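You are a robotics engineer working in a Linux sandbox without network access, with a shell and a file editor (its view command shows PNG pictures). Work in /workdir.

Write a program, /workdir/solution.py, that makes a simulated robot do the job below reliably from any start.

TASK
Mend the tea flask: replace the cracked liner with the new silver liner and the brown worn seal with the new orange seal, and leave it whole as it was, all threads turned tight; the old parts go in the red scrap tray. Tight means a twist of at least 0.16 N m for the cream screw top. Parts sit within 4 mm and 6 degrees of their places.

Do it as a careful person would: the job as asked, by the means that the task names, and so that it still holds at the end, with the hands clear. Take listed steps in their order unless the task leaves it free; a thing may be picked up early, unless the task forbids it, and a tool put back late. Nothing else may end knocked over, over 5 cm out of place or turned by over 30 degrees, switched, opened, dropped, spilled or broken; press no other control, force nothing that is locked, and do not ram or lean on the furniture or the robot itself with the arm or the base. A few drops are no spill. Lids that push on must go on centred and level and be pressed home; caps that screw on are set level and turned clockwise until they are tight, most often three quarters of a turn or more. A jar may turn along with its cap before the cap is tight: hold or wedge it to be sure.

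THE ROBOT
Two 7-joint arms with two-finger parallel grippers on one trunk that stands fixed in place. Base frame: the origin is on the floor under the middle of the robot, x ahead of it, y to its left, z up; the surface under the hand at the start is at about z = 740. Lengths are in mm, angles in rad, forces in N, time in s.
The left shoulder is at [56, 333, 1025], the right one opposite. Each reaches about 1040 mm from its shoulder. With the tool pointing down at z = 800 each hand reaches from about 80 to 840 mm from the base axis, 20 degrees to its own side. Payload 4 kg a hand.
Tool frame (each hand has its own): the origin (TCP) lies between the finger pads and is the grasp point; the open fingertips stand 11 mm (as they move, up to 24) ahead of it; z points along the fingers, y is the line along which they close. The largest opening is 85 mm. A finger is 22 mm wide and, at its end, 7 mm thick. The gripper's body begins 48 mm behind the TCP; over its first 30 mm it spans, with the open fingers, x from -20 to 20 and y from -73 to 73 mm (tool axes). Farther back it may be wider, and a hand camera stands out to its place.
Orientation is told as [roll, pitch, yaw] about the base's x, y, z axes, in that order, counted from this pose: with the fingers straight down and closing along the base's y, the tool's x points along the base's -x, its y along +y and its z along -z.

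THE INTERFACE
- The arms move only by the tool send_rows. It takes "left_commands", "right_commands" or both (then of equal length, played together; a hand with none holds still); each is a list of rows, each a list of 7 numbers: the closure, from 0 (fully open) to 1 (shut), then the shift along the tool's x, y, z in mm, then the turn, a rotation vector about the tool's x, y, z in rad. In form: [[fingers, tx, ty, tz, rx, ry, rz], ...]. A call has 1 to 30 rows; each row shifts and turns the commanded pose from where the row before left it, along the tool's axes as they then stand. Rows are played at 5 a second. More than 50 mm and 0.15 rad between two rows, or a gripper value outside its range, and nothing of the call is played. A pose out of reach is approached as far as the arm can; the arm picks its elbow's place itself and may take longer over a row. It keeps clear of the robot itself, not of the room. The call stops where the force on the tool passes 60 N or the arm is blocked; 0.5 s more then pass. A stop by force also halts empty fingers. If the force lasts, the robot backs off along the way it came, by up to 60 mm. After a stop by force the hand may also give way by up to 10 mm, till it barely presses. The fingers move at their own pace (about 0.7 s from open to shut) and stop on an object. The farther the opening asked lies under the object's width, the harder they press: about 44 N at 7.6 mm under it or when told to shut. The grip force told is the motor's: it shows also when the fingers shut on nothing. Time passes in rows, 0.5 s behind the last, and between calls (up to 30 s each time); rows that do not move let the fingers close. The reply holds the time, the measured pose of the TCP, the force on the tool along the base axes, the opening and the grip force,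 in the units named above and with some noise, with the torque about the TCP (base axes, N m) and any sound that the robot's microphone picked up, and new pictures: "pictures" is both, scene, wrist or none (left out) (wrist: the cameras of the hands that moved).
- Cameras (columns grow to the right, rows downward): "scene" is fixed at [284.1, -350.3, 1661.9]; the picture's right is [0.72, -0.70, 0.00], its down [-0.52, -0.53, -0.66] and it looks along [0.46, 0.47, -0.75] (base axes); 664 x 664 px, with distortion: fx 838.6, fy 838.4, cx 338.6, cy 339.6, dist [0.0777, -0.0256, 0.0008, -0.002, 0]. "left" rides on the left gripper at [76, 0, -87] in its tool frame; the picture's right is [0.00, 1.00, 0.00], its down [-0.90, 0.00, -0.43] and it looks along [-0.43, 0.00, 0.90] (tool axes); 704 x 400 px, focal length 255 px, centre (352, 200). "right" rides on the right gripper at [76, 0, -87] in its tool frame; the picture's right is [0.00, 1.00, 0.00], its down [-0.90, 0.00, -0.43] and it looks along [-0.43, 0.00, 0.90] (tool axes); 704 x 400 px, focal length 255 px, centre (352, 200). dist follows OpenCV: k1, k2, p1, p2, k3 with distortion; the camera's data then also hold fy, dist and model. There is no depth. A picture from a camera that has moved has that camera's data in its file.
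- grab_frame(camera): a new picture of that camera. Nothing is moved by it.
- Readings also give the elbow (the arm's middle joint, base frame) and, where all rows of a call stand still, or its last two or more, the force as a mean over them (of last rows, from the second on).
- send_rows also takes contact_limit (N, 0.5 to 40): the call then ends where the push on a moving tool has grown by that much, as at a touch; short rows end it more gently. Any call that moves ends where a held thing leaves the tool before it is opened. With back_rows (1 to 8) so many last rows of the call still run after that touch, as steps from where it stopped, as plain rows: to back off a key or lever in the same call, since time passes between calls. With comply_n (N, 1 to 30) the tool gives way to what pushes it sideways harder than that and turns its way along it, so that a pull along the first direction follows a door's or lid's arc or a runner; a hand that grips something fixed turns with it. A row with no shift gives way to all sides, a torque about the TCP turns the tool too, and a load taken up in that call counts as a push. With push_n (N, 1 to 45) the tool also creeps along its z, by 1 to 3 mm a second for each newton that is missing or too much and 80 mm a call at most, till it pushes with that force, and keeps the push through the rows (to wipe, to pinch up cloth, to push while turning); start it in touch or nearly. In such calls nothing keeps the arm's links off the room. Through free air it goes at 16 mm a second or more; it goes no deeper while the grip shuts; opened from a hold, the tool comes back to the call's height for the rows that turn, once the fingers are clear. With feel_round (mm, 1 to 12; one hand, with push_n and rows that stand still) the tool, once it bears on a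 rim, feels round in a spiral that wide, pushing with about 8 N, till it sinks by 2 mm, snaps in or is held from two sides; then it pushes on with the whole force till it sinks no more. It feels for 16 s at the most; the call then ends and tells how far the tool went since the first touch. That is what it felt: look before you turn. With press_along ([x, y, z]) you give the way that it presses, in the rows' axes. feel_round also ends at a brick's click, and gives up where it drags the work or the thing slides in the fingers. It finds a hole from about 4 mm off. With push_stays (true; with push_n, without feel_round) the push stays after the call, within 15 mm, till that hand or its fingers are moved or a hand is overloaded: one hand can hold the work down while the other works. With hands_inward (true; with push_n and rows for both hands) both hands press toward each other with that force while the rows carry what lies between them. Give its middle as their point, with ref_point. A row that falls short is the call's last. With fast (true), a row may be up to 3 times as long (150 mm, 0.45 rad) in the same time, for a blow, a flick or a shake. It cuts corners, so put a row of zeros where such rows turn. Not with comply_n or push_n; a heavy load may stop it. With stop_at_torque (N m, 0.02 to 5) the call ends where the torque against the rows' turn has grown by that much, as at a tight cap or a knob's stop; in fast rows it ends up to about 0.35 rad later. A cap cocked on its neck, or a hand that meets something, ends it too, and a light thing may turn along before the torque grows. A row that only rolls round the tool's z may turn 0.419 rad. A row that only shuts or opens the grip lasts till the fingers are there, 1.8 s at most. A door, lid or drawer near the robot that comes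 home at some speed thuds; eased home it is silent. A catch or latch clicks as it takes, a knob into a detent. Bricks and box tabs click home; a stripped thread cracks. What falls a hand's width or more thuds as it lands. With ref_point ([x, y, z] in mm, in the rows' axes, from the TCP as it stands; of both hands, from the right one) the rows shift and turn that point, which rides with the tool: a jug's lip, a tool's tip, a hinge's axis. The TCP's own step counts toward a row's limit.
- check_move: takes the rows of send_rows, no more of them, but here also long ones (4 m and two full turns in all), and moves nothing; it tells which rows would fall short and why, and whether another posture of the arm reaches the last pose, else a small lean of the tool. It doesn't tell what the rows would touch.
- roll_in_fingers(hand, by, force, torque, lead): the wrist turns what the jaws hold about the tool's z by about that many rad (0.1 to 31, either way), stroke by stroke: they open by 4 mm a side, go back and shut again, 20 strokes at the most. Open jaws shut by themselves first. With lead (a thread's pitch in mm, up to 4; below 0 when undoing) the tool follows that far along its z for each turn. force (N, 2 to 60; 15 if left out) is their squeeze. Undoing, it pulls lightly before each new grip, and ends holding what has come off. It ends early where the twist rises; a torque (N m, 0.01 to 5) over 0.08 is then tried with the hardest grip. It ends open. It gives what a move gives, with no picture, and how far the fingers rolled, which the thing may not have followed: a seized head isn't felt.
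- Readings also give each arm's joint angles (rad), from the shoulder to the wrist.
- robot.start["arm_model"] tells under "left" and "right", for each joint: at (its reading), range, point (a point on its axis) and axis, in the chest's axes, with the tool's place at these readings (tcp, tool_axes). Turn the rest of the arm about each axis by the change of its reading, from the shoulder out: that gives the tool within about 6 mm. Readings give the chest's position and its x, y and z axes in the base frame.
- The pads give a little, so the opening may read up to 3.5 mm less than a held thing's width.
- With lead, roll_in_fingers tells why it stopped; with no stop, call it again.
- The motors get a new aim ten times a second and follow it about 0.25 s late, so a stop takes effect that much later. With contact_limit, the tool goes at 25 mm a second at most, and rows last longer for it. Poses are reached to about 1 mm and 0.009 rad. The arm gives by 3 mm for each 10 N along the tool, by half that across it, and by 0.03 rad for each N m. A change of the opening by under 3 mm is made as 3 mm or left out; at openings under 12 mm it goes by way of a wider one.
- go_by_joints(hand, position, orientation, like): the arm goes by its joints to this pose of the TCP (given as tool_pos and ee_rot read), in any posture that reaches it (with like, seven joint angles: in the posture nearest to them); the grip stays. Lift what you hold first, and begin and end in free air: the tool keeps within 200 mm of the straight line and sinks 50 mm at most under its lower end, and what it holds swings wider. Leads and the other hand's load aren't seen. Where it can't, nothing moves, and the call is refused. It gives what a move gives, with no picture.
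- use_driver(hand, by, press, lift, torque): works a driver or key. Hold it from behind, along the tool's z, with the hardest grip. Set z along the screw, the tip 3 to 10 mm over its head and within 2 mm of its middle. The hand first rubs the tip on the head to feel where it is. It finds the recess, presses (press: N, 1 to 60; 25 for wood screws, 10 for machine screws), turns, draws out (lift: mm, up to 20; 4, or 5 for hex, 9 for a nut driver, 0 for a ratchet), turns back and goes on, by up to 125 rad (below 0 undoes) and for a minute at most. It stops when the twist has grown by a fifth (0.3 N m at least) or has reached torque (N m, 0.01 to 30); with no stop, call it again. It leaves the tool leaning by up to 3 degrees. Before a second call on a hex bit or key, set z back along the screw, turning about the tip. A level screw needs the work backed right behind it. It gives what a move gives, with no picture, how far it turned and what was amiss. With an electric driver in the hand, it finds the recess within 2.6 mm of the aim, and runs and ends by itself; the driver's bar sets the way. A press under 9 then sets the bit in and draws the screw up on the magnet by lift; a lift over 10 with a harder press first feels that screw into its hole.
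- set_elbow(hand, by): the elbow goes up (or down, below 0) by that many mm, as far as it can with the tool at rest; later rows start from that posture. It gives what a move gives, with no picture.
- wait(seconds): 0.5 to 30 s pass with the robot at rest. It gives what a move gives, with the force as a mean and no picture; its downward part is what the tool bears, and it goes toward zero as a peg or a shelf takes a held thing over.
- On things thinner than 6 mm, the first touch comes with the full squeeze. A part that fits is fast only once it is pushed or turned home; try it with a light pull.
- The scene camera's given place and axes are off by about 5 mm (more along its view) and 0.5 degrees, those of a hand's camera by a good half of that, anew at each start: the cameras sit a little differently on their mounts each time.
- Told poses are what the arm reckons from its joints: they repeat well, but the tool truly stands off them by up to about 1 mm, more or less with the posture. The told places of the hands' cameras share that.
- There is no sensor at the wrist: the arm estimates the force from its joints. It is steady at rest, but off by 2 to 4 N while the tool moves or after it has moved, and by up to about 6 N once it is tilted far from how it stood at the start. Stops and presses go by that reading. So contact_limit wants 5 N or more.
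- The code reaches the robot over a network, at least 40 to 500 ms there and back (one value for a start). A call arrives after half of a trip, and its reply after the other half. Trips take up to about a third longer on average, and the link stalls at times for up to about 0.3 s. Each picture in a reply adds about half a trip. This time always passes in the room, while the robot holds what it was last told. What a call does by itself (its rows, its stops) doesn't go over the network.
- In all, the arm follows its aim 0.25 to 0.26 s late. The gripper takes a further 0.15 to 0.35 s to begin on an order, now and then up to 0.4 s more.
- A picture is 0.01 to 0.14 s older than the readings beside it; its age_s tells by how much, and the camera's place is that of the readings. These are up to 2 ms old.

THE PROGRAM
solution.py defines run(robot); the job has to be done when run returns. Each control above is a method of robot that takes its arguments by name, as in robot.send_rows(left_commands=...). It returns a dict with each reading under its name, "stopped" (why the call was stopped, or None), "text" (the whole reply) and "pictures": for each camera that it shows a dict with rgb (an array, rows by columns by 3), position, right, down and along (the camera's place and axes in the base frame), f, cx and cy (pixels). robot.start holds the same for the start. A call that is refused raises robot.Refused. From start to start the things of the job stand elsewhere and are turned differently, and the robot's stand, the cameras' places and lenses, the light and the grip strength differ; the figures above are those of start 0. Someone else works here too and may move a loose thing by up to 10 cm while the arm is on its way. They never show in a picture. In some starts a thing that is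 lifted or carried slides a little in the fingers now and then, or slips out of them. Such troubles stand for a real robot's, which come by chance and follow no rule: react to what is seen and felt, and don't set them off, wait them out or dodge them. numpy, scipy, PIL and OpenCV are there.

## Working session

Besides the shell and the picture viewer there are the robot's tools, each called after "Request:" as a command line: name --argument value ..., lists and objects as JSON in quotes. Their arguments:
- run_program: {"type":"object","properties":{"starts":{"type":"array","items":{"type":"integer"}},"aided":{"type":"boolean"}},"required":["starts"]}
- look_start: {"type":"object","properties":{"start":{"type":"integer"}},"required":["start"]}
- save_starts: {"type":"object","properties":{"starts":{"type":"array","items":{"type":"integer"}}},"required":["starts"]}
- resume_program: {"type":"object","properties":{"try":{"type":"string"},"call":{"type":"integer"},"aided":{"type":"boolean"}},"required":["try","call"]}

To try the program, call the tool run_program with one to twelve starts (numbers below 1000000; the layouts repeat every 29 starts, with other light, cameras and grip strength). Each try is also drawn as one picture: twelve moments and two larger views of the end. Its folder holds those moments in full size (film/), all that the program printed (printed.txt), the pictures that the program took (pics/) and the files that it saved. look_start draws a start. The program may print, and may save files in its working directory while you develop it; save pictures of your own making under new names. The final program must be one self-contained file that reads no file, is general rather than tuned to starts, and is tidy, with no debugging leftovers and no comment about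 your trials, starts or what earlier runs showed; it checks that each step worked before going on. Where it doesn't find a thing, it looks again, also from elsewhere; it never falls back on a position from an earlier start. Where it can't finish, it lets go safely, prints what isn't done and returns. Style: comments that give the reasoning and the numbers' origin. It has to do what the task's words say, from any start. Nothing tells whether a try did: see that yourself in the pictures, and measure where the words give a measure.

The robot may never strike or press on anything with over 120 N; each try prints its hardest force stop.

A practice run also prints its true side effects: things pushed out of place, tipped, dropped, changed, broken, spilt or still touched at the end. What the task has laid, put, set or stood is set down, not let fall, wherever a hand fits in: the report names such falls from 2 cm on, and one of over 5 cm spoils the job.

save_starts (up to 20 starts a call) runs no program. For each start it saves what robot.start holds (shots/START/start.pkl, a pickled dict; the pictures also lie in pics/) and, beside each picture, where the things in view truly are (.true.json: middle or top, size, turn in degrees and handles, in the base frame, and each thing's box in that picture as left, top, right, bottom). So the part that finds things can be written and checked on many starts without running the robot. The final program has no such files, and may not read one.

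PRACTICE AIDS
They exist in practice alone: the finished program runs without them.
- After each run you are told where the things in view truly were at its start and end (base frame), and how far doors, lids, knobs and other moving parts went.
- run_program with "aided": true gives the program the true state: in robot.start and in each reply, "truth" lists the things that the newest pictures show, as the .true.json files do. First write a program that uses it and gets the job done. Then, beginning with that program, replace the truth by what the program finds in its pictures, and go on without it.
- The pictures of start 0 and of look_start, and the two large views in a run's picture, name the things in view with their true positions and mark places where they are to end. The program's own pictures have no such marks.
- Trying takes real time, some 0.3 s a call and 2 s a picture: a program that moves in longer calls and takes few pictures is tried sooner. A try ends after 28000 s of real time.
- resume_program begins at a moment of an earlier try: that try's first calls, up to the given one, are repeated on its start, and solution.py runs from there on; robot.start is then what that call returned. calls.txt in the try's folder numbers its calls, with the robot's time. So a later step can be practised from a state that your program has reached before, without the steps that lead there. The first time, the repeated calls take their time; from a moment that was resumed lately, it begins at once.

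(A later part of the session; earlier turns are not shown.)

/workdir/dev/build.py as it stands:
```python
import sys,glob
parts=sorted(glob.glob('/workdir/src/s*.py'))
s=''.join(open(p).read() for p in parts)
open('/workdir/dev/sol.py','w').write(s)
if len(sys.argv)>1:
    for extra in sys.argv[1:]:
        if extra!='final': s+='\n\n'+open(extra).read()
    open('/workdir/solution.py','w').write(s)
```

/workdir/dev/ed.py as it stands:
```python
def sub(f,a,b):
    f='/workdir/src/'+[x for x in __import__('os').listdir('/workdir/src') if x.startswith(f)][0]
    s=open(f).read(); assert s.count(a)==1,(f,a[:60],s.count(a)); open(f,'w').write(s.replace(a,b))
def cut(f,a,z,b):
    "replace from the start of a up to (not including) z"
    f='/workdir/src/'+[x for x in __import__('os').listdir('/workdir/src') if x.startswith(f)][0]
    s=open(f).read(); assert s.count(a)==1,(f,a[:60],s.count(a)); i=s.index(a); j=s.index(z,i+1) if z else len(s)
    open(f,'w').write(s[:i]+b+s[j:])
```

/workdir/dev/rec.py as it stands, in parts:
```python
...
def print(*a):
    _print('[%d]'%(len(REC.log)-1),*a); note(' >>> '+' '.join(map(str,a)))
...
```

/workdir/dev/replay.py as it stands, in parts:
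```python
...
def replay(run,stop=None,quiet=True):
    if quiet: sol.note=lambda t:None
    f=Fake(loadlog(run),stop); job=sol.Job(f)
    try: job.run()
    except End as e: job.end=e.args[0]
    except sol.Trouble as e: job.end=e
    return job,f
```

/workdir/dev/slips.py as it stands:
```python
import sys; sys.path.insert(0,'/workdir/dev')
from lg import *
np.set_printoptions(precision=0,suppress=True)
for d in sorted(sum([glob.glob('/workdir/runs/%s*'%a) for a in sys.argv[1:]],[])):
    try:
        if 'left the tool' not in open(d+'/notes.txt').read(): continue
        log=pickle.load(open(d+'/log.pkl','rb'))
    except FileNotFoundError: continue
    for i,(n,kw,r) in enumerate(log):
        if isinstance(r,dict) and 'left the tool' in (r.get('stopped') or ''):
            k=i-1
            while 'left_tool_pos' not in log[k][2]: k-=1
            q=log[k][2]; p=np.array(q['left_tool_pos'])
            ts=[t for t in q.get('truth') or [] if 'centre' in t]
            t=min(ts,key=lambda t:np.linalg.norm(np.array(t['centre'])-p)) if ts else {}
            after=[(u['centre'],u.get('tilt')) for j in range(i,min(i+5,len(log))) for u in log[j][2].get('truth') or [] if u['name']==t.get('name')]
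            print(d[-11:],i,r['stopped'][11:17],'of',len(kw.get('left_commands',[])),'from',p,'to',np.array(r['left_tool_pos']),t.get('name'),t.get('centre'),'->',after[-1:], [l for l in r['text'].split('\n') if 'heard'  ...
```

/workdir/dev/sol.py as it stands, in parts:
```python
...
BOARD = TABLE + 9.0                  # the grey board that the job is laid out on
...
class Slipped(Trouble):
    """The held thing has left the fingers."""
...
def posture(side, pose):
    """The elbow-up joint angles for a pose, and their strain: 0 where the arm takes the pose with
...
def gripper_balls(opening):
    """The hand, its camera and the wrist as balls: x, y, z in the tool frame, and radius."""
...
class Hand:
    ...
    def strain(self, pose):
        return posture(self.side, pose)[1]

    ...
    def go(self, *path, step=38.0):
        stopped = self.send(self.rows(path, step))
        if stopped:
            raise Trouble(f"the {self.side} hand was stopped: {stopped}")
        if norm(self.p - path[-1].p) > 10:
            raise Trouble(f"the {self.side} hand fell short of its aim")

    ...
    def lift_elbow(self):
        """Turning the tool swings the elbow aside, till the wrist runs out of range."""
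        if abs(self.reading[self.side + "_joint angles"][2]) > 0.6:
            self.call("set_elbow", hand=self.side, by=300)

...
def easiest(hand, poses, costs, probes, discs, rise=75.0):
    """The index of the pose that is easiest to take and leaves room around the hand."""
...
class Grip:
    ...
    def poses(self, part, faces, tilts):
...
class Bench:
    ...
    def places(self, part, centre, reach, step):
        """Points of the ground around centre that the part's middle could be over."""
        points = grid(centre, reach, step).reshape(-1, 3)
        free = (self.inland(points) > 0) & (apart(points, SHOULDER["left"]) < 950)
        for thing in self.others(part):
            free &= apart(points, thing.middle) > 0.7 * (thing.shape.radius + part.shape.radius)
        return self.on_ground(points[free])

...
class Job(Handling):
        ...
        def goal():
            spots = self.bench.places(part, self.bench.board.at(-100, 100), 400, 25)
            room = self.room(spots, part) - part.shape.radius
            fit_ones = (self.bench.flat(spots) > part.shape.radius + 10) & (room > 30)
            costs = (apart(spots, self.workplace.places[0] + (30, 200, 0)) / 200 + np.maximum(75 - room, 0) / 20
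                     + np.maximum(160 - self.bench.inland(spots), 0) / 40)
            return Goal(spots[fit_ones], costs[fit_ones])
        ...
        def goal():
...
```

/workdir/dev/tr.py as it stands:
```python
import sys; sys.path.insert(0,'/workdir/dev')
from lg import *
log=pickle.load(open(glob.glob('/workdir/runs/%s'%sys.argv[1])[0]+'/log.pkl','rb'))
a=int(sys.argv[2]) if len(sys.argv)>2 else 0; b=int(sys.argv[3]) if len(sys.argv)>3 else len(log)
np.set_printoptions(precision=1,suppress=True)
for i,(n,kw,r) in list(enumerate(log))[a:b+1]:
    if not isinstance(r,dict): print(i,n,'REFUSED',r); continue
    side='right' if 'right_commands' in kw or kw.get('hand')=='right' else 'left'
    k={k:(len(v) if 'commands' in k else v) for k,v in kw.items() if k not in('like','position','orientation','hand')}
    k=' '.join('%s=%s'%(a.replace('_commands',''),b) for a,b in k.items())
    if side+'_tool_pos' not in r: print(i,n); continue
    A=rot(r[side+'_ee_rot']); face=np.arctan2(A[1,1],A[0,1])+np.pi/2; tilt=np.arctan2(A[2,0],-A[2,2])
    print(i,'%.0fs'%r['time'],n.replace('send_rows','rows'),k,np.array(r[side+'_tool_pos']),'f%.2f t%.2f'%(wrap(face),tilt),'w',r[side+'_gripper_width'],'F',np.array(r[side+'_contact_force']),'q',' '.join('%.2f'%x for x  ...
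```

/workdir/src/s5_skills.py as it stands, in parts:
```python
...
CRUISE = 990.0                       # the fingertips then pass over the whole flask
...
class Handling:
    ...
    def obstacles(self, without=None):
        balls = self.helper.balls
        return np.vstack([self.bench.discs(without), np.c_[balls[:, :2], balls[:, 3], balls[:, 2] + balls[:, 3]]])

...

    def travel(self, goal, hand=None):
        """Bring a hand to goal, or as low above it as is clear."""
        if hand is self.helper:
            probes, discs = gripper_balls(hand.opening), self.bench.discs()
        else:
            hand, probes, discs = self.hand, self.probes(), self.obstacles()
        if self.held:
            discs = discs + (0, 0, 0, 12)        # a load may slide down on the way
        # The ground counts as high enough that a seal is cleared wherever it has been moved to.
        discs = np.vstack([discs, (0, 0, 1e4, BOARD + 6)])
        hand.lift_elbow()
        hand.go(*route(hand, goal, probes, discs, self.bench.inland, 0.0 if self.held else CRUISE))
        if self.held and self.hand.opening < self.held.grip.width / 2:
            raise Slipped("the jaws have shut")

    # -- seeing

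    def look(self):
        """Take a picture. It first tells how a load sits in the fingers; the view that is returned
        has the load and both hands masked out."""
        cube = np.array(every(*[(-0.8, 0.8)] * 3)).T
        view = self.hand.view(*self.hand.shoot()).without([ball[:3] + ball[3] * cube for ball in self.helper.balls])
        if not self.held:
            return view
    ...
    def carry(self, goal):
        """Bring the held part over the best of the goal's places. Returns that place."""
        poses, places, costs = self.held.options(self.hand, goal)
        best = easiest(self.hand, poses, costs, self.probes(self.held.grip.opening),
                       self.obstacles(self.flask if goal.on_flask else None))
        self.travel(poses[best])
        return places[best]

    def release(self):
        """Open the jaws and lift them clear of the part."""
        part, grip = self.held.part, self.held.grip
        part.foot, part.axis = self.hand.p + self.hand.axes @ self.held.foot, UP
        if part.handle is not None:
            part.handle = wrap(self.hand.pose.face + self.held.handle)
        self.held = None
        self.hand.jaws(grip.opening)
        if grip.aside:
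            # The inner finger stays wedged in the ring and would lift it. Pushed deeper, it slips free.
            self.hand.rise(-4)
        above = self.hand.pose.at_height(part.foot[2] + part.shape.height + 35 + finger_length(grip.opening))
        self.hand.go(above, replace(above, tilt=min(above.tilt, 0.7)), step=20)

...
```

View /tmp/m.png

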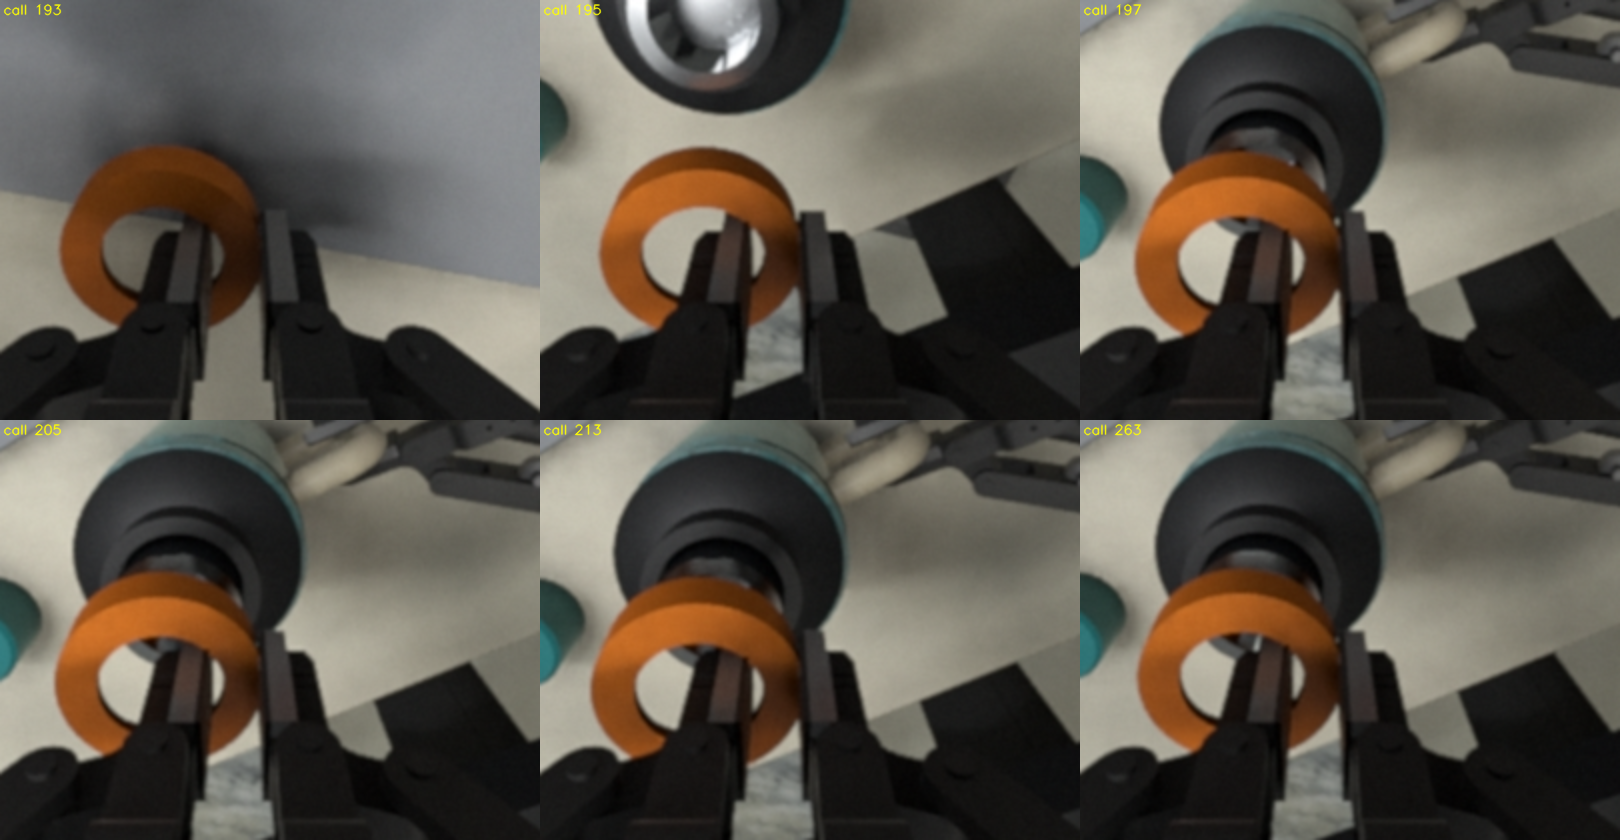

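```bash
cd /workdir; python3 dev/slips.py 040 | cut -c1-250; awk -F'[][ ]' '$2>=150 && $2<=172' runs/040_start47/notes.txt | cut -c1-110; echo; awk -F'[][ ]' '$2>=9 && $2<=30' runs/040_start38/notes.txt | cut -c1-110;  python3 dev/tr.py 040_start38 15 27 | cut -c1-140
```

```text
040_start47 158 row 7  of 23 from [612. 592. 799.] to [539. 438. 800.] new orange seal [604.0, 608.0, 776.0] -> [([562.0, 511.0, 756.0], 0)] []
[152 351s]   new seal 0.90 at [603.6 608.  748.7] [ 0. -0.  1.]
[155 355s]   width 13.2
[157 357s]   in hand 0.74 [-1.1 -0.1 -0.8] [0.8 0.3]
[158 360s]   !! stopped in row 7 (left hand): the held thing left the tool; the commanded pose is now the meas
[158 360s] >>> Trying again: stopped in row 7 (left hand): the held thing left the tool; the commanded pose is
[161 364s]   new seal 0.92 at [561.2 508.8 748.9] [ 0. -0.  1.]
[164 368s]   new seal 0.91 at [561.2 510.7 749. ] [0. 0. 1.]
[167 374s]   width 13.6
[169 375s]   in hand 0.71 [-1.3 -0.1 -0.4] [-0.2  0.1]
[171 381s]   in hand 0.78 [-1.8 -0.2 -0.4] [-0.5  2. ]
[171 381s]   flask 0.82 at [446.1  85.7 740.4] [0. 0. 1.]
[171 381s]   mouth [-0.1  0.3  6.1] 0.72

[9 32s]   flask 0.61 at [608.8 424.3 748.7] [-0.  0.  1.]
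[9 32s]   new seal 0.81 at [632.3 596.9 748.9] [-0.  0.  1.]
[9 32s]   new liner 0.31 at [476.8 597.7 775.4] [-1. -0.  0.]
[9 32s]== find room to work
[9 32s]   workplace [425.2  51.3 740. ] -1.57
[9 32s]== stand the new liner up
[12 70s]   new liner 0.43 at [475.5 598.3 778. ] [-1. -0. -0.]
[15 78s]   width 74.9
[17 79s]   in hand 0.39 [ 0.1 -0.2 -1. ] [ 0.6 -0. ]
[19 93s]   !! left hand out of reach, approached as far as the arm can: row 2 (row 2: joint 4 at its end (1 is
[19 93s] >>> Trying again: the left hand fell short of its aim
[22 99s]   in hand 0.42 [-0.5 -0.7 -1. ] [ 2.7 -0. ]
[25 104s]   landed True [-0.6 -0.   1. ]
15 78s rows left=1 [383.3 596.9 775.6] f-3.13 t-0.25 w 74.9 F [0.5 0.1 0.1] q -0.70 0.62 0.17 2.14 -0.95 0.35 -1.42 
16 79s rows left=4 [383.7 596.7 796.6] f-3.13 t-0.25 w 74.9 F [-0.8  1.7 -3.8] q -0.65 0.57 0.24 2.13 -0.88 0.41 -1.51 
17 grab_frame
18 87s rows left=30 [513.5 445.9 914.6] f0.11 t0.89 w 74.9 F [ 0.4  4.  -0.8] q 0.02 0.41 0.56 2.53 0.65 -0.77 -0.42 
19 93s rows left=13 [505.4 428.8 913.7] f-0.02 t0.93 w 74.9 F [-0.1  3.4 -1.6] q -1.34 1.07 -1.46 2.53 -0.70 -0.93 1.42 
20 95s set_elbow by=300 [505.9 429.6 914.5] f-0.02 t0.92 w 74.9 F [ 0.2  2.2 -2. ] q -1.26 0.73 -1.11 2.52 -0.28 -0.67 0.90 
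21 99s rows left=17 [416.8 269.2 859.9] f-1.07 t1.33 w 74.9 F [-1.8  1.6  3.5] q -1.57 1.67 -1.20 2.30 0.50 0.28 1.46 
22 grab_frame
23 101s rows left=2 [416.1 268.7 860.6] f-1.07 t1.31 w 74.9 F [-1.5  1.6  2.9] q -1.56 1.64 -1.20 2.31 0.49 0.26 1.45 
24 103s rows left=10 contact_limit=6.0 [415.4 268.6 833.3] f-1.07 t1.31 w 74.9 F [-1.1  2.   4.3] q -1.56 1.70 -1.15 2.29 0.53 0.26 1.49 sto
25 104s rows left=8 contact_limit=6.0 [415.6 269.  833.3] f-1.06 t1.31 w 74.9 F [-1.5  1.2  5. ] q -1.57 1.70 -1.15 2.29 0.53 0.27 1.49 stop
26 105s rows left=1 [415.6 269.  833.3] f-1.07 t1.31 w 85.1 F [-1.   1.7  4.2] q -1.57 1.70 -1.15 2.29 0.53 0.27 1.49 
27 108s rows left=12 [416.4 268.8 947.2] f-1.07 t0.70 w 85.1 F [-0.9  1.1  2.5] q -1.38 0.73 -1.46 2.24 0.21 0.47 0.98 
```

```bash
cd /workdir; python3 dev/build.py; cat dev/state.py | head -60; cat dev/replay.py | head -40
```

```text
# pickle the job's state at a call of a run, using that run's own program
import sys,pickle,types,importlib.util; sys.path.insert(0,'/workdir/dev')
run,call=sys.argv[1],int(sys.argv[2])
src=open('/workdir/runs/%s/solution.py'%run).read().split('# ---- development only')[0]
import replay as R, sol
exec(compile(src,'sol','exec'),sol.__dict__)
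job,f=R.replay(run,call)
print(job.end if isinstance(job.end,str) else job.end[0],f.i)
names=[k for k,v in job.__dict__.items() if isinstance(v,sol.Part)]
nm=lambda p:[k for k in names if getattr(job,k) is p][0]
R_=lambda r:(r.centre,r.yaw,r.size)
G=lambda g:g and (g.places,g.costs,g.handle)
st=dict(parts={k:(getattr(job,k).foot,getattr(job,k).axis,getattr(job,k).handle) for k in names},stack=[nm(p) for p in job.stack],things=[nm(p) for p in job.bench.things],
  board=R_(job.bench.board),tray=R_(job.bench.tray),near=job.bench.near,left=job.bench.left,mount=job.hand.mount,faces=(job.hand.face,job.helper.face),
  closures=(job.hand.closure,job.helper.closure),home=G(job.home),workplace=G(job.workplace),mouth=job.mouth,reserved=job.reserved,held=job.held and (nm(job.held.part),job.held.grip.__dict__,job.held.foot,job.held.axis,job.held.outline,job.held.handle))
pickle.dump(st,open('/workdir/dev/state.pkl','wb'))
"""Replay a log through the current code: the robot answers with the logged replies as long as the call names agree."""
import sys; sys.path.insert(0,'/workdir/dev')
from lg import *
import sol
class End(BaseException): pass
class Fake:
    Refused=type('Refused',(Exception,),{})
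    def __init__(s,log,stop=None): s.log=log; s.i=0; s.start=log[0][2]; s.stop=stop or len(log)-1; s.truth={}
    def __getattr__(s,name):
        def call(**kw):
            s.i+=1
            if s.i>s.stop: raise End((name,kw))
            n,k,r=s.log[s.i]
            if n!=name: raise End('diverged at %d: %s vs %s'%(s.i,name,n))
            if not isinstance(r,dict): raise s.Refused(str(r))
            for t in r.get('truth') or []: s.truth[t['name']]=t
            return r
        return call
def replay(run,stop=None,quiet=True):
    if quiet: sol.note=lambda t:None
    f=Fake(loadlog(run),stop); job=sol.Job(f)
    try: job.run()
    except End as e: job.end=e.args[0]
    except sol.Trouble as e: job.end=e
    return job,f
```

```bash
cd /workdir; cat > /tmp/h.py <<'E'
import sys; sys.path.insert(0,'/workdir/dev')
import replay as R, sol, numpy as np, time
np.set_printoptions(precision=2,suppress=True,linewidth=200)
old=sol.route
def route(hand,goal,*a):
    w=old(hand,goal,*a); s=np.array([float(hand.strain(p)) for p in w])
    if s.max()>0.6:
        print('route to',goal.p,round(goal.face,2),round(goal.tilt,2),'max',s.max().round(2),'n',len(w))
        if s.max()>0.9:
            for p,x in list(zip(w,s))[::4]: print('   ',p.p.round(),round(p.face,2),round(p.tilt,2),x.round(2),sol.posture('left',p)[0])
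    return w
sol.route=route
t=time.process_time()
job,f=R.replay(sys.argv[1],int(sys.argv[2])); print(f.i,time.process_time()-t)
E
python3 /tmp/h.py 040_start38 21; python3 /tmp/h.py 034_start3 22;  python3 /tmp/h.py 033_start7 22
```

```text
route to [416.4  269.19 832.06] -1.07 1.33 max 1.81 n 38
    [384. 597. 807.] 3.15 -0.25 0.0 [-0.82  0.54  0.    2.12 -0.55  0.35 -1.83]
    [461. 620. 822.] 2.69 -0.08 0.0 [-0.67  0.68  0.    1.68 -0.1   0.75 -1.95]
    [539. 643. 855.] 2.22 0.1 0.0 [-0.52  0.8   0.    1.29  0.11  1.07 -1.75]
    [617. 666. 867.] 1.75 0.28 0.0 [-0.42  0.91  0.    1.04  0.3   1.14 -1.45]
    [613. 623. 875.] 1.28 0.45 0.0 [-0.31  0.74  0.    1.45  0.55  0.76 -1.34]
    [573. 553. 954.] 0.81 0.63 0.0 [-0.23  0.4   0.    1.9   0.85  0.44 -1.29]
    [534. 482. 934.] 0.34 0.8 0.8 [-0.28  0.31  0.    2.34  3.01  0.31 -3.06]
    [495. 411. 867.] -0.13 0.98 1.77 [-0.56  0.66  0.    2.48 -2.45  0.98  3.14]
    [456. 340. 866.] -0.6 1.15 1.4 [-0.81  0.87  0.    2.48 -1.82  1.2  -2.92]
    [416. 269. 862.] -1.07 1.33 0.69 [-0.76  1.03  0.    2.33 -1.37  1.28 -2.92]
Trying again: the left hand fell short of its aim
route to [416.4  269.19 832.06] -1.07 1.33 max 1.01 n 11
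    [506. 430. 995.] -0.02 0.92 0.77 [-0.48  0.12  0.    2.43 -2.14  0.47  2.52]
    [498. 374. 901.] -0.48 1.1 1.01 [-0.73  0.67  0.    2.48 -1.93  1.11 -3.13]
    [433. 290. 864.] -0.95 1.28 0.69 [-0.79  0.98  0.    2.37 -1.47  1.26 -2.92]
22 32.482869712
route to [361.91 359.69 864.25] 3.14 0.0 max 0.79 n 29
route to [540.64 300.8  841.28] 0.54 1.57 max 0.84 n 24
Trying again: the left hand fell short of its aim
19 23.564834969
route to [511.4  287.23 832.98] 0.51 1.32 max 0.86 n 25
23 23.12790894
```

```bash
cd /workdir; python3 - <<'E'
import sys; sys.path.insert(0,'/workdir/dev')
from ed import *
cut('s5','    def travel(self, goal, hand=None):','    # -- seeing','''    def way(self, goal, hand):
        """The poses that lead a hand to goal, or to as low above it as is clear."""
        if hand is self.helper:
            probes, discs = gripper_balls(hand.opening), self.bench.discs()
        else:
            probes, discs = self.probes(), self.obstacles()
        if self.held:
            discs = discs + (0, 0, 0, 12)        # a load may slide down on the way
        # The ground counts as high enough that a seal is cleared wherever it has been moved to.
        discs = np.vstack([discs, (0, 0, 1e4, BOARD + 6)])
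        return route(hand, goal, probes, discs, self.bench.inland, 0.0 if self.held else CRUISE)

    def travel(self, goal, hand=None):
        hand = hand or self.hand
        hand.lift_elbow()
        hand.go(*self.way(goal, hand))
        if self.held and self.hand.opening < self.held.grip.width / 2:
            raise Slipped("the jaws have shut")

''')
cut('s5','        best = easiest(self.hand, poses, costs, self.probes(self.held','    def release(self)','''        probes, discs = self.probes(self.held.grip.opening), self.obstacles(self.flask if goal.on_flask else None)
        tried = []
        # A hand that is turned and tilted far may be at ease there, but not on the way.
        for _ in range(6):
            best = easiest(self.hand, poses, costs, probes, discs)
            tried.append((max(map(self.hand.strain, self.way(poses[best], self.hand))), best))
            if tried[-1][0] < 0.95:
                break
            costs = costs + (np.abs(poses.face - poses.face[best]) < 0.4)
        best = min(tried)[1]
        self.travel(poses[best])
        return places[best]

''')
E
python3 dev/build.py; python3 /tmp/h.py 040_start38 18 | grep route;  python3 /tmp/h.py 034_start3 22 | grep route; python3 dev/build.py dev/rec.py
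```

```text
route to [416.4  269.19 832.06] -1.07 1.33 max 1.81 n 38
route to [416.9  271.5  832.06] 0.73 1.33 max 0.86 n 23
route to [416.9  271.5  832.06] 0.73 1.33 max 0.86 n 23
route to [416.4  269.19 832.06] -1.07 1.33 max 1.04 n 12
route to [416.9  271.5  832.06] 0.73 1.33 max 0.87 n 15
route to [416.9  271.5  832.06] 0.73 1.33 max 0.87 n 15
route to [361.91 359.69 864.25] 3.14 0.0 max 0.79 n 29
route to [540.64 300.8  841.28] 0.54 1.57 max 0.84 n 24
route to [540.64 300.8  841.28] 0.54 1.57 max 0.84 n 24
```

Request:
run_program --starts '[38,32,36,61,65,67,52,53,54,55,56,57]' --aided true

```text
start 38: the program ran to its end; ended at 604 s after 276 calls; force stops 0; side effects: none; picture: runs/042_start38/film.png
truly, at the start (base frame, mm): teal tea flask middle [593.0, 406.0, 811.0], turned -125.0 degrees; new silver liner middle [396.0, 596.0, 778.0], turned -88.0 degrees; new orange seal middle [631.0, 597.0, 756.0], turned -102.0 degrees; teal flask cup middle [607.0, 426.0, 947.0], turned -125.0 degrees; cream screw top middle [607.0, 426.0, 903.0], turned -125.0 degrees; scrap top [671.0, 193.0, 753.0], turned 78.0 degrees
truly, at the end (base frame, mm): teal tea flask middle [284.0, 178.0, 802.0], turned -60.0 degrees; new silver liner middle [417.0, 272.0, 820.0], turned -149.0 degrees; new orange seal middle [631.0, 597.0, 756.0], turned -102.0 degrees; teal flask cup middle [420.0, 424.0, 763.0], turned -120.0 degrees; cream screw top middle [272.0, 199.0, 894.0], turned -60.0 degrees; black stopper middle [272.0, 199.0, 934.0], turned -60.0 degrees; scrap top [671.0, 193.0, 753.0], turned 78.0 degrees
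[24] Trying again: the left hand fell short of its aim
[61] Trying again: the left hand fell short of its aim
[102] Trying again: the left hand fell short of its aim
[143] Trying again: the left hand fell short of its aim
[184] Trying again: the left hand fell short of its aim
[225] Trying again: the left hand fell short of its aim
[266] Giving up: the left hand fell short of its aim. Not done: get hold of the flask, take the screw top off, scrap the worn seal, take the collar off, scrap the cracked liner, put the new liner in, put the collar back, fit the new seal, screw the top on tight, let the flask go, stand the flask back, put the cup on.

start 32: the program ran to its end; ended at 630 s after 274 calls; force stops 0; side effects: none; picture: runs/042_start32/film.png
truly, at the start (base frame, mm): teal tea flask middle [611.0, 104.0, 811.0], turned -40.0 degrees; new silver liner middle [375.0, 359.0, 777.0], turned 90.0 degrees; new orange seal middle [682.0, 299.0, 756.0], turned 4.0 degrees; teal flask cup middle [593.0, 120.0, 947.0], turned -40.0 degrees; cream screw top middle [593.0, 120.0, 903.0], turned -40.0 degrees; scrap top [616.0, -232.0, 753.0], turned -90.0 degrees
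truly, at the end (base frame, mm): teal tea flask middle [611.0, 105.0, 811.0], turned -40.0 degrees; teal flask cup middle [593.0, 119.0, 947.0], turned -40.0 degrees; cream screw top middle [593.0, 120.0, 903.0], turned 138.0 degrees; cracked liner middle [560.0, -221.0, 833.0], turned -95.0 degrees; brown worn seal middle [650.0, -216.0, 760.0], turned -164.0 degrees; scrap top [616.0, -233.0, 753.0], turned -90.0 degrees; grey painted board middle [618.0, 72.0, 744.0], turned -90.0 degrees; red scrap tray middle [616.0, -233.0, 764.0], turned -90.0 degrees; flask leaflet middle [857.0, 351.0, 873.0], turned -90.0 degrees
[272] The flask is mended.

start 36: the program ran to its end; ended at 713 s after 273 calls; force stops 0; side effects: none; picture: runs/042_start36/film.png
truly, at the start (base frame, mm): teal tea flask middle [717.0, 197.0, 811.0], turned -50.0 degrees; new silver liner middle [483.0, 454.0, 777.0], turned 95.0 degrees; new orange seal middle [758.0, 426.0, 756.0], turned -21.0 degrees; teal flask cup middle [701.0, 216.0, 947.0], turned -50.0 degrees; cream screw top middle [701.0, 216.0, 903.0], turned -50.0 degrees; scrap top [727.0, -144.0, 753.0], turned -92.0 degrees
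truly, at the end (base frame, mm): teal tea flask middle [718.0, 198.0, 811.0], turned -48.0 degrees; teal flask cup middle [703.0, 216.0, 947.0], turned -50.0 degrees; cream screw top middle [702.0, 216.0, 903.0], turned 132.0 degrees; cracked liner middle [672.0, -125.0, 833.0], turned -101.0 degrees; brown worn seal middle [763.0, -128.0, 760.0], turned -79.0 degrees; scrap top [728.0, -144.0, 753.0], turned -92.0 degrees; grey painted board middle [735.0, 161.0, 744.0], turned -91.0 degrees; flask leaflet middle [978.0, 435.0, 873.0], turned -91.0 degrees
[271] The flask is mended.

start 61: the program ran to its end; ended at 699 s after 290 calls; force stops 0; side effects: none; picture: runs/042_start61/film.png
truly, at the start (base frame, mm): teal tea flask middle [611.0, 104.0, 811.0], turned -40.0 degrees; new silver liner middle [375.0, 359.0, 777.0], turned 90.0 degrees; new orange seal middle [682.0, 299.0, 756.0], turned 4.0 degrees; teal flask cup middle [592.0, 120.0, 947.0], turned -40.0 degrees; cream screw top middle [592.0, 120.0, 903.0], turned -40.0 degrees; scrap top [616.0, -232.0, 753.0], turned -90.0 degrees
truly, at the end (base frame, mm): teal tea flask middle [611.0, 105.0, 811.0], turned -40.0 degrees; teal flask cup middle [593.0, 119.0, 947.0], turned -33.0 degrees; cream screw top middle [593.0, 120.0, 903.0], turned 139.0 degrees; cracked liner middle [563.0, -215.0, 833.0], turned -93.0 degrees; brown worn seal middle [653.0, -219.0, 760.0], turned 81.0 degrees; scrap top [616.0, -233.0, 753.0], turned -90.0 degrees; grey painted board middle [618.0, 73.0, 744.0], turned -90.0 degrees; red scrap tray middle [616.0, -233.0, 764.0], turned -90.0 degrees; flask leaflet middle [856.0, 351.0, 873.0], turned -90.0 degrees
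[108] Trying again: stopped in row 18 (left hand): the held thing left the tool; the commanded pose is now the measured one
[288] The flask is mended.

start 65: the program ran to its end; ended at 668 s after 298 calls; force stops 0; side effects: none; picture: runs/042_start65/film.png
truly, at the start (base frame, mm): teal tea flask middle [717.0, 197.0, 811.0], turned -50.0 degrees; new silver liner middle [483.0, 454.0, 777.0], turned 95.0 degrees; new orange seal middle [758.0, 426.0, 756.0], turned -21.0 degrees; teal flask cup middle [701.0, 216.0, 947.0], turned -50.0 degrees; cream screw top middle [701.0, 216.0, 903.0], turned -50.0 degrees; scrap top [727.0, -144.0, 753.0], turned -92.0 degrees
truly, at the end (base frame, mm): teal tea flask middle [716.0, 196.0, 811.0], turned -50.0 degrees; teal flask cup middle [702.0, 214.0, 947.0], turned -50.0 degrees; cream screw top middle [701.0, 215.0, 903.0], turned -51.0 degrees; cracked liner middle [671.0, -125.0, 833.0], turned -99.0 degrees; brown worn seal middle [763.0, -147.0, 760.0], turned -82.0 degrees; scrap top [727.0, -144.0, 753.0], turned -92.0 degrees; grey painted board middle [735.0, 161.0, 744.0], turned -91.0 degrees; flask leaflet middle [978.0, 435.0, 873.0], turned -91.0 degrees
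[296] The flask is mended.

start 67: the program ran to its end; ended at 476 s after 199 calls; force stops 0; side effects: none; picture: runs/042_start67/film.png
truly, at the start (base frame, mm): teal tea flask middle [593.0, 405.0, 811.0], turned -125.0 degrees; new silver liner middle [396.0, 595.0, 778.0], turned -88.0 degrees; new orange seal middle [632.0, 597.0, 756.0], turned -102.0 degrees; teal flask cup middle [607.0, 425.0, 947.0], turned -125.0 degrees; cream screw top middle [607.0, 425.0, 903.0], turned -125.0 degrees; scrap top [671.0, 193.0, 753.0], turned 78.0 degrees
truly, at the end (base frame, mm): teal tea flask middle [524.0, 97.0, 786.0], turned -7.0 degrees; new silver liner middle [419.0, 272.0, 820.0], turned 143.0 degrees; new orange seal middle [632.0, 597.0, 756.0], turned -102.0 degrees; teal flask cup middle [417.0, 422.0, 763.0], turned -120.0 degrees; cream screw top middle [489.0, 3.0, 792.0], turned 175.0 degrees; black stopper middle [485.0, -37.0, 793.0], turned 175.0 degrees; scrap top [673.0, 200.0, 753.0], turned 74.0 degrees
[18] Trying again: stopped in row 5 (left hand): the held thing left the tool; the commanded pose is now the measured one
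[36] Trying again: the left hand fell short of its aim
[73] Trying again: the left hand fell short of its aim
[129] Trying again: stopped in row 4 (left hand): the held thing left the tool; the commanded pose is now the measured one
[143] Trying again: stopped in row 4 (left hand): the held thing left the tool; the commanded pose is now the measured one
[156] Trying again: stopped in row 4 (left hand): the held thing left the tool; the commanded pose is now the measured one
[170] Trying again: stopped in row 5 (right hand): the held thing left the tool; the commanded pose is now the measured one
[194] Giving up: the screw top is nowhere to be seen. Not done: take the screw top off, scrap the worn seal, take the collar off, scrap the cracked liner, put the new liner in, put the collar back, fit the new seal, screw the top on tight, let the flask go, stand the flask back, put the cup on.

start 52: the program ran to its end; ended at 572 s after 256 calls; force stops 0; side effects: none; picture: runs/042_start52/film.png
truly, at the start (base frame, mm): teal tea flask middle [558.0, 185.0, 811.0], turned -123.0 degrees; new silver liner middle [620.0, 379.0, 829.0], turned -141.0 degrees; new orange seal middle [438.0, 383.0, 756.0], turned 70.0 degrees; teal flask cup middle [571.0, 205.0, 947.0], turned -123.0 degrees; cream screw top middle [571.0, 205.0, 903.0], turned -123.0 degrees; scrap top [573.0, -255.0, 753.0], turned -90.0 degrees
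truly, at the end (base frame, mm): teal tea flask middle [559.0, 184.0, 811.0], turned -124.0 degrees; teal flask cup middle [574.0, 203.0, 947.0], turned -119.0 degrees; cream screw top middle [572.0, 204.0, 903.0], turned 55.0 degrees; cracked liner middle [520.0, -244.0, 833.0], turned -93.0 degrees; brown worn seal middle [611.0, -242.0, 760.0], turned -88.0 degrees; scrap top [574.0, -257.0, 753.0], turned -90.0 degrees; grey painted board middle [573.0, 50.0, 744.0], turned -90.0 degrees; flask leaflet middle [809.0, 330.0, 873.0], turned -90.0 degrees; red scrap tray middle [574.0, -257.0, 764.0], turned -90.0 degrees
[254] The flask is mended.

start 53: the program ran to its end; ended at 529 s after 241 calls; force stops 0; side effects: none; picture: runs/042_start53/film.png
truly, at the start (base frame, mm): teal tea flask middle [651.0, 303.0, 811.0], turned -108.0 degrees; new silver liner middle [733.0, 557.0, 829.0], turned 82.0 degrees; new orange seal middle [558.0, 439.0, 756.0], turned -101.0 degrees; teal flask cup middle [659.0, 326.0, 947.0], turned -108.0 degrees; cream screw top middle [659.0, 326.0, 903.0], turned -108.0 degrees; scrap top [629.0, -87.0, 753.0], turned -96.0 degrees; red scrap tray middle [629.0, -87.0, 764.0], turned -96.0 degrees
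truly, at the end (base frame, mm): teal tea flask middle [652.0, 303.0, 811.0], turned -109.0 degrees; teal flask cup middle [662.0, 325.0, 947.0], turned -106.0 degrees; cream screw top middle [660.0, 325.0, 903.0], turned 70.0 degrees; cracked liner middle [577.0, -84.0, 833.0], turned -92.0 degrees; brown worn seal middle [649.0, -74.0, 760.0], turned -154.0 degrees; scrap top [630.0, -87.0, 753.0], turned -96.0 degrees; grey painted board middle [659.0, 217.0, 744.0], turned -96.0 degrees; flask leaflet middle [922.0, 472.0, 873.0], turned -96.0 degrees
[239] The flask is mended.

start 54: the program ran to its end; ended at 612 s after 239 calls; force stops 0; side effects: none; picture: runs/042_start54/film.png
truly, at the start (base frame, mm): teal tea flask middle [695.0, 323.0, 811.0], turned -60.0 degrees; new silver liner middle [743.0, 529.0, 829.0], turned 172.0 degrees; new orange seal middle [584.0, 523.0, 756.0], turned -92.0 degrees; teal flask cup middle [683.0, 344.0, 947.0], turned -60.0 degrees; cream screw top middle [683.0, 344.0, 903.0], turned -60.0 degrees; scrap top [678.0, -85.0, 753.0], turned -93.0 degrees; red scrap tray middle [678.0, -85.0, 764.0], turned -93.0 degrees
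truly, at the end (base frame, mm): teal tea flask middle [695.0, 324.0, 811.0], turned -60.0 degrees; teal flask cup middle [685.0, 345.0, 947.0], turned -59.0 degrees; cream screw top middle [683.0, 345.0, 903.0], turned 118.0 degrees; cracked liner middle [698.0, -68.0, 833.0], turned -92.0 degrees; brown worn seal middle [632.0, -102.0, 760.0], turned -167.0 degrees; scrap top [678.0, -85.0, 753.0], turned -93.0 degrees; grey painted board middle [694.0, 220.0, 744.0], turned -93.0 degrees; flask leaflet middle [945.0, 487.0, 873.0], turned -93.0 degrees
[237] The flask is mended.

start 55: the program ran to its end; ended at 566 s after 258 calls; force stops 0; side effects: none; picture: runs/042_start55/film.png
truly, at the start (base frame, mm): teal tea flask middle [616.0, 297.0, 811.0], turned -101.0 degrees; new silver liner middle [568.0, 477.0, 829.0], turned -147.0 degrees; new orange seal middle [727.0, 619.0, 756.0], turned 82.0 degrees; teal flask cup middle [621.0, 321.0, 947.0], turned -101.0 degrees; cream screw top middle [621.0, 321.0, 903.0], turned -101.0 degrees; scrap top [668.0, -86.0, 753.0], turned -88.0 degrees
truly, at the end (base frame, mm): teal tea flask middle [614.0, 296.0, 811.0], turned -101.0 degrees; teal flask cup middle [618.0, 320.0, 947.0], turned -102.0 degrees; cream screw top middle [619.0, 320.0, 903.0], turned 78.0 degrees; cracked liner middle [721.0, -107.0, 833.0], turned -83.0 degrees; brown worn seal middle [655.0, -73.0, 760.0], turned -159.0 degrees; scrap top [668.0, -86.0, 753.0], turned -88.0 degrees; grey painted board middle [659.0, 219.0, 744.0], turned -88.0 degrees; flask leaflet middle [888.0, 505.0, 873.0], turned -88.0 degrees
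[256] The flask is mended.

start 56: the program ran to its end; ended at 606 s after 258 calls; force stops 0; side effects: none; picture: runs/042_start56/film.png
truly, at the start (base frame, mm): teal tea flask middle [663.0, 265.0, 811.0], turned -64.0 degrees; new silver liner middle [677.0, 586.0, 829.0], turned -152.0 degrees; new orange seal middle [562.0, 452.0, 756.0], turned 4.0 degrees; teal flask cup middle [652.0, 287.0, 947.0], turned -64.0 degrees; cream screw top middle [652.0, 287.0, 903.0], turned -64.0 degrees; scrap top [719.0, -51.0, 753.0], turned -88.0 degrees; red scrap tray middle [719.0, -51.0, 764.0], turned -88.0 degrees
truly, at the end (base frame, mm): teal tea flask middle [663.0, 265.0, 811.0], turned -63.0 degrees; teal flask cup middle [654.0, 286.0, 947.0], turned -63.0 degrees; cream screw top middle [652.0, 286.0, 903.0], turned 120.0 degrees; cracked liner middle [666.0, -37.0, 833.0], turned -92.0 degrees; brown worn seal middle [757.0, -36.0, 760.0], turned -134.0 degrees; scrap top [720.0, -52.0, 753.0], turned -88.0 degrees; grey painted board middle [706.0, 253.0, 744.0], turned -88.0 degrees; flask leaflet middle [931.0, 543.0, 873.0], turned -88.0 degrees
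[256] The flask is mended.

start 57: the program ran to its end; ended at 600 s after 242 calls; force stops 0; side effects: none; picture: runs/042_start57/film.png
truly, at the start (base frame, mm): teal tea flask middle [711.0, 105.0, 811.0], turned -66.0 degrees; new silver liner middle [752.0, 313.0, 829.0], turned -67.0 degrees; new orange seal middle [657.0, 468.0, 756.0], turned 82.0 degrees; teal flask cup middle [702.0, 127.0, 947.0], turned -66.0 degrees; cream screw top middle [702.0, 127.0, 903.0], turned -66.0 degrees; scrap top [693.0, -89.0, 753.0], turned -93.0 degrees
truly, at the end (base frame, mm): teal tea flask middle [712.0, 106.0, 811.0], turned -64.0 degrees; teal flask cup middle [701.0, 128.0, 947.0], turned -67.0 degrees; cream screw top middle [701.0, 127.0, 903.0], turned 115.0 degrees; cracked liner middle [701.0, -74.0, 833.0], turned -93.0 degrees; brown worn seal middle [635.0, -108.0, 760.0], turned 161.0 degrees; scrap top [694.0, -90.0, 753.0], turned -93.0 degrees; grey painted board middle [711.0, 215.0, 744.0], turned -93.0 degrees; red scrap tray middle [694.0, -90.0, 764.0], turned -93.0 degrees
[240] The flask is mended.
```

```bash
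cd /workdir; awk -F'[][ ]' '$2<=64' runs/042_start38/notes.txt | cut -c1-130; python3 dev/tr.py 042_start38 17 62 | grep -v grab | cut -c1-132
```

```text
[0 0s]== find the things
[9 31s]   flask 0.61 at [609.  424.7 748.7] [-0.  0.  1.]
[9 31s]   new seal 0.82 at [632.1 597.1 748.9] [-0. -0.  1.]
[9 31s]   new liner 0.32 at [477.2 598.2 774.5] [-1. -0.  0.]
[9 31s]== find room to work
[9 31s]   workplace [425.2  51.3 740. ] -1.57
[9 31s]== stand the new liner up
[12 70s]   new liner 0.49 at [475.2 599.1 777.1] [-1. -0.  0.]
[15 78s]   width 74.3
[17 79s]   in hand 0.64 [-0.1 -0.7 -0.7] [ 0.2 -0.1]
[19 86s]   in hand 0.58 [-0.6 -0.9 -1.1] [ 0.1 -0.1]
[22 91s]   landed True [-0.4  1.5 -1.5]
[24 94s]   !! left hand out of reach, approached as far as the arm can: row 4 (row 4: the arm would meet the robot's body; short b
[24 94s] >>> Trying again: the left hand fell short of its aim
[34 115s]   flask 0.61 at [599.6 421.9 749.2] [ 0. -0.  1.]
[34 115s]== take the cup off
[37 124s]   flask 0.64 at [603.5 421.5 749.4] [-0.  0.  1.]
[37 124s]   cup 0.77 at [603.3 422.7 924.9] [0. 0. 1.]
[40 129s]   width 58.0
[42 130s]   in hand 0.75 [0.2 0.1 0.3] [ 0.2 -0.1]
[45 138s]   in hand 0.78 [-0.1 -0.2  0.2] [ 0.2 -0.1]
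[48 143s]   landed True [0.9 0.3 0.5]
[51 146s]   cup 0.78 at [416.1 420.7 740. ] [0. 0. 1.]
[51 146s]== get hold of the flask
[54 151s]   flask 0.57 at [602.3 423.1 749.2] [0. 0. 1.]
[57 157s]   width 65.5
[59 158s]   in hand 0.51 [ 0.8 -0.1 -1.1] [-0.2 -0.4]
[61 166s]   !! left hand out of reach, approached as far as the arm can: row 16 (row 16: joint 6, 7 at its end (1 is at the should
[61 166s] >>> Trying again: the left hand fell short of its aim
[64 170s]   in hand 0.47 [ 0.7  0.1 -1. ] [-0.2 -0.6]
  File "solution.py", line 1655, in run
    self.attempt(steps[0][1])
    ~~~~~~~~~~~~^^^^^^^^^^^^^
  File "solution.py", line 1341, in attempt
    return step()
  File "solution.py", line 1539, in hold_flask
    self.carry_flask(self.workplace)
    ~~~~~~~~~~~~~~~~^^^^^^^^^^^^^^^^
  File "solution.py", line 1534, in carry_flask
    self.bring(self.flask, lambda: goal, there)
    ~~~~~~~~~~^^^^^^^^^^^^^^^^^^^^^^^^^^^^^^^^^
  File "solution.py", line 1502, in bring
    self.move(part, goal)
    ~~~~~~~~~^^^^^^^^^^^^
  File "solution.py", line 1303, in move
    self.put(goal)
    ~~~~~~~~^^^^^^
  File "solution.py", line 1281, in put
    place = self.carry(wanted := goal())
  File "solution.py", line 1258, in carry
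    self.travel(poses[best])
    ~~~~~~~~~~~^^^^^^^^^^^^^
  File "solution.py", line 1028, in travel
    hand.go(*self.way(goal, hand))
    ~~~~~~~^^^^^^^^^^^^^^^^^^^^^^^
  File "solution.py", line 543, in go
    raise Trouble(f"the {self.side} hand fell short of its aim")

18 86s rows left=24 [415.9 270.8 861.6] f0.73 t1.31 w 74.3 F [-1.6  2.  -3.8] q 1.77 1.31 0.94 2.36 0.92 0.39 -2.83 
20 88s rows left=2 [417.1 270.6 861.5] f0.74 t1.32 w 74.3 F [-2.5  3.3 -3. ] q 1.77 1.32 0.94 2.35 0.92 0.39 -2.83 
21 90s rows left=11 contact_limit=6.0 [416.1 272.  830.6] f0.73 t1.32 w 74.3 F [-2.3  1.  -1. ] q 1.78 1.42 0.92 2.33 0.81 0.34 -2.8
22 91s rows left=7 contact_limit=6.0 [416.  272.1 830.6] f0.73 t1.32 w 74.3 F [-2.3  1.3 -1.4] q 1.78 1.42 0.92 2.33 0.81 0.34 -2.80
23 92s rows left=1 [416.  272.1 830.6] f0.73 t1.32 w 85.1 F [-2.8  1.6 -1.8] q 1.78 1.42 0.92 2.33 0.81 0.34 -2.80 
24 94s rows left=12 [416.2 272.  887.7] f0.74 t1.31 w 85.1 F [-2.1  2.4 -3.3] q 1.74 1.19 0.92 2.38 1.05 0.48 -2.88 
25 95s rows left=1 [416.3 271.8 887.5] f0.73 t1.32 w 85.1 F [-2.1  2.4 -3.3] q 1.74 1.19 0.92 2.38 1.05 0.48 -2.89 
26 98s rows left=10 [ 415.3  272.3 1059.7] f0.74 t1.32 w 85.1 F [-2.4  2.5 -1.9] q 1.78 0.48 0.92 2.33 1.16 1.08 -2.53 
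27 100s set_elbow by=300 [ 415.4  271.8 1059.8] f0.74 t1.32 w 85.1 F [-1.5  3.2 -1.3] q 1.56 0.40 0.61 2.33 1.19 1.23 -2.60 
28 105s rows left=20 [ 541.1  560.  1109.9] f-0.00 t0.45 w 85.1 F [0.1 2.4 1.1] q -0.19 0.27 0.54 1.47 2.68 -1.12 -2.32 
30 109s rows left=18 [ 559.7  279.1 1110.2] f0.00 t0.45 w 85.1 F [-0.3  0.9 -0.9] q 1.17 0.29 1.35 1.62 2.75 -1.02 -2.90 
32 110s set_elbow by=300 [ 559.6  279.2 1110.2] f0.00 t0.45 w 85.1 F [-0.2  1.3 -1.1] q 1.11 0.24 1.24 1.62 2.83 -1.00 -2.96 
33 115s rows left=18 [ 518.3  -19.8 1109.2] f-0.00 t0.45 w 85.1 F [0.6 1.5 0.3] q 1.44 1.10 2.12 1.27 1.91 -1.74 -3.06 
35 119s set_elbow by=300 [ 518.3  -19.7 1109.4] f-0.00 t0.45 w 85.1 F [0.5 1.5 0.4] q 1.44 1.10 2.12 1.28 1.91 -1.74 -3.06 
36 124s rows left=21 [ 600.9  421.1 1017. ] f0.16 t0.00 w 85.1 F [-1.4 -1.3 -0.2] q 0.41 0.98 1.59 1.15 2.12 -1.81 -2.49 
38 125s rows left=2 [603.4 423.4 996. ] f0.17 t0.00 w 85.1 F [-1.2 -0.1  0.8] q 0.41 1.00 1.58 1.19 2.10 -1.78 -2.48 
39 127s rows left=8 contact_limit=6.0 [603.  423.4 961.4] f0.17 t0.00 w 85.1 F [-0.1 -0.6  1.6] q 0.43 1.04 1.56 1.26 2.08 -1.71 -2.
40 129s rows left=1 [603.  423.6 961.4] f0.17 t-0.00 w 58.0 F [ 0.7 -0.3  1.4] q 0.43 1.04 1.56 1.26 2.09 -1.71 -2.45 
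41 130s rows left=4 [603.3 423.6 981.8] f0.17 t-0.00 w 58.0 F [-1.  -1.3 -0.1] q 0.41 1.02 1.56 1.21 2.10 -1.75 -2.47 
43 134s set_elbow by=300 [603.6 423.5 981.7] f0.17 t-0.00 w 58.0 F [0.  0.  2.1] q -0.04 0.63 0.25 1.19 2.99 -1.34 -3.03 
44 138s rows left=14 [413.8 421.7 806.4] f0.25 t-0.00 w 58.0 F [-1.7 -2.3 -0.4] q 0.33 0.64 0.83 2.12 2.40 -0.70 -2.39 
46 140s rows left=2 [415.4 420.1 806.5] f0.25 t0.00 w 58.0 F [-1.7 -2.4  0.1] q 0.32 0.64 0.82 2.12 2.39 -0.70 -2.38 
47 142s rows left=11 contact_limit=6.0 [416.3 420.8 777.2] f0.25 t0.01 w 58.0 F [-0.1 -1.   1.2] q 0.27 0.70 0.74 2.14 2.29 -0.62 -2
48 143s rows left=8 contact_limit=6.0 [416.3 420.7 777.2] f0.25 t0.01 w 58.0 F [-1.1 -0.4  1.1] q 0.27 0.70 0.74 2.14 2.29 -0.62 -2.
49 144s rows left=1 [416.4 420.7 777.2] f0.25 t0.01 w 84.8 F [-0.8 -0.3  0.8] q 0.27 0.70 0.74 2.14 2.29 -0.62 -2.30 
50 146s rows left=5 [416.3 420.1 832.6] f0.25 t0.01 w 84.8 F [-1.3 -0.7 -1. ] q 0.39 0.59 0.90 2.10 2.45 -0.76 -2.43 
52 148s set_elbow by=300 [417.1 420.3 832.7] f0.25 t0.01 w 84.8 F [-1.2 -0.1  0.3] q 0.07 0.48 0.42 2.09 2.82 -0.62 -2.81 
53 151s rows left=11 [ 603.   423.3 1003.5] f-0.13 t-0.00 w 84.8 F [-1.3 -1.3  1.7] q 0.23 0.70 0.83 1.16 2.65 -1.48 -2.50 
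55 152s rows left=2 [603.2 424.  984.3] f-0.13 t-0.01 w 84.8 F [ 0.5 -1.2  1.3] q 0.23 0.72 0.82 1.19 2.63 -1.45 -2.48 
56 155s rows left=12 contact_limit=6.0 [602.7 424.1 931. ] f-0.13 t0.00 w 84.8 F [-1.  -1.1  0.1] q 0.24 0.75 0.79 1.31 2.62 -1.29 -
57 157s rows left=1 [602.8 424.4 931.1] f-0.13 t0.00 w 65.5 F [-0.9 -0.9  0.5] q 0.24 0.75 0.79 1.31 2.62 -1.29 -2.45 
58 158s rows left=4 [603.4 424.4 950.9] f-0.13 t0.00 w 65.5 F [-2.9 -0.3 -3.6] q 0.24 0.73 0.80 1.27 2.62 -1.34 -2.46 
60 162s set_elbow by=300 [603.4 424.7 951.1] f-0.13 t0.01 w 65.5 F [-0.4 -0.3 -3.3] q -0.08 0.64 0.17 1.26 3.03 -1.24 -2.75 
61 166s rows left=18 [434.9  74.1 949.7] f0.42 t0.01 w 65.5 F [-0.6  0.6 -4. ] q 1.29 1.33 2.10 1.65 1.89 -2.05 -3.06 
62 167s set_elbow by=300 [435.1  74.6 949.8] f0.42 t0.01 w 65.5 F [-0.7  0.6 -4. ] q 1.29 1.33 2.10 1.65 1.89 -2.05 -3.06 
```

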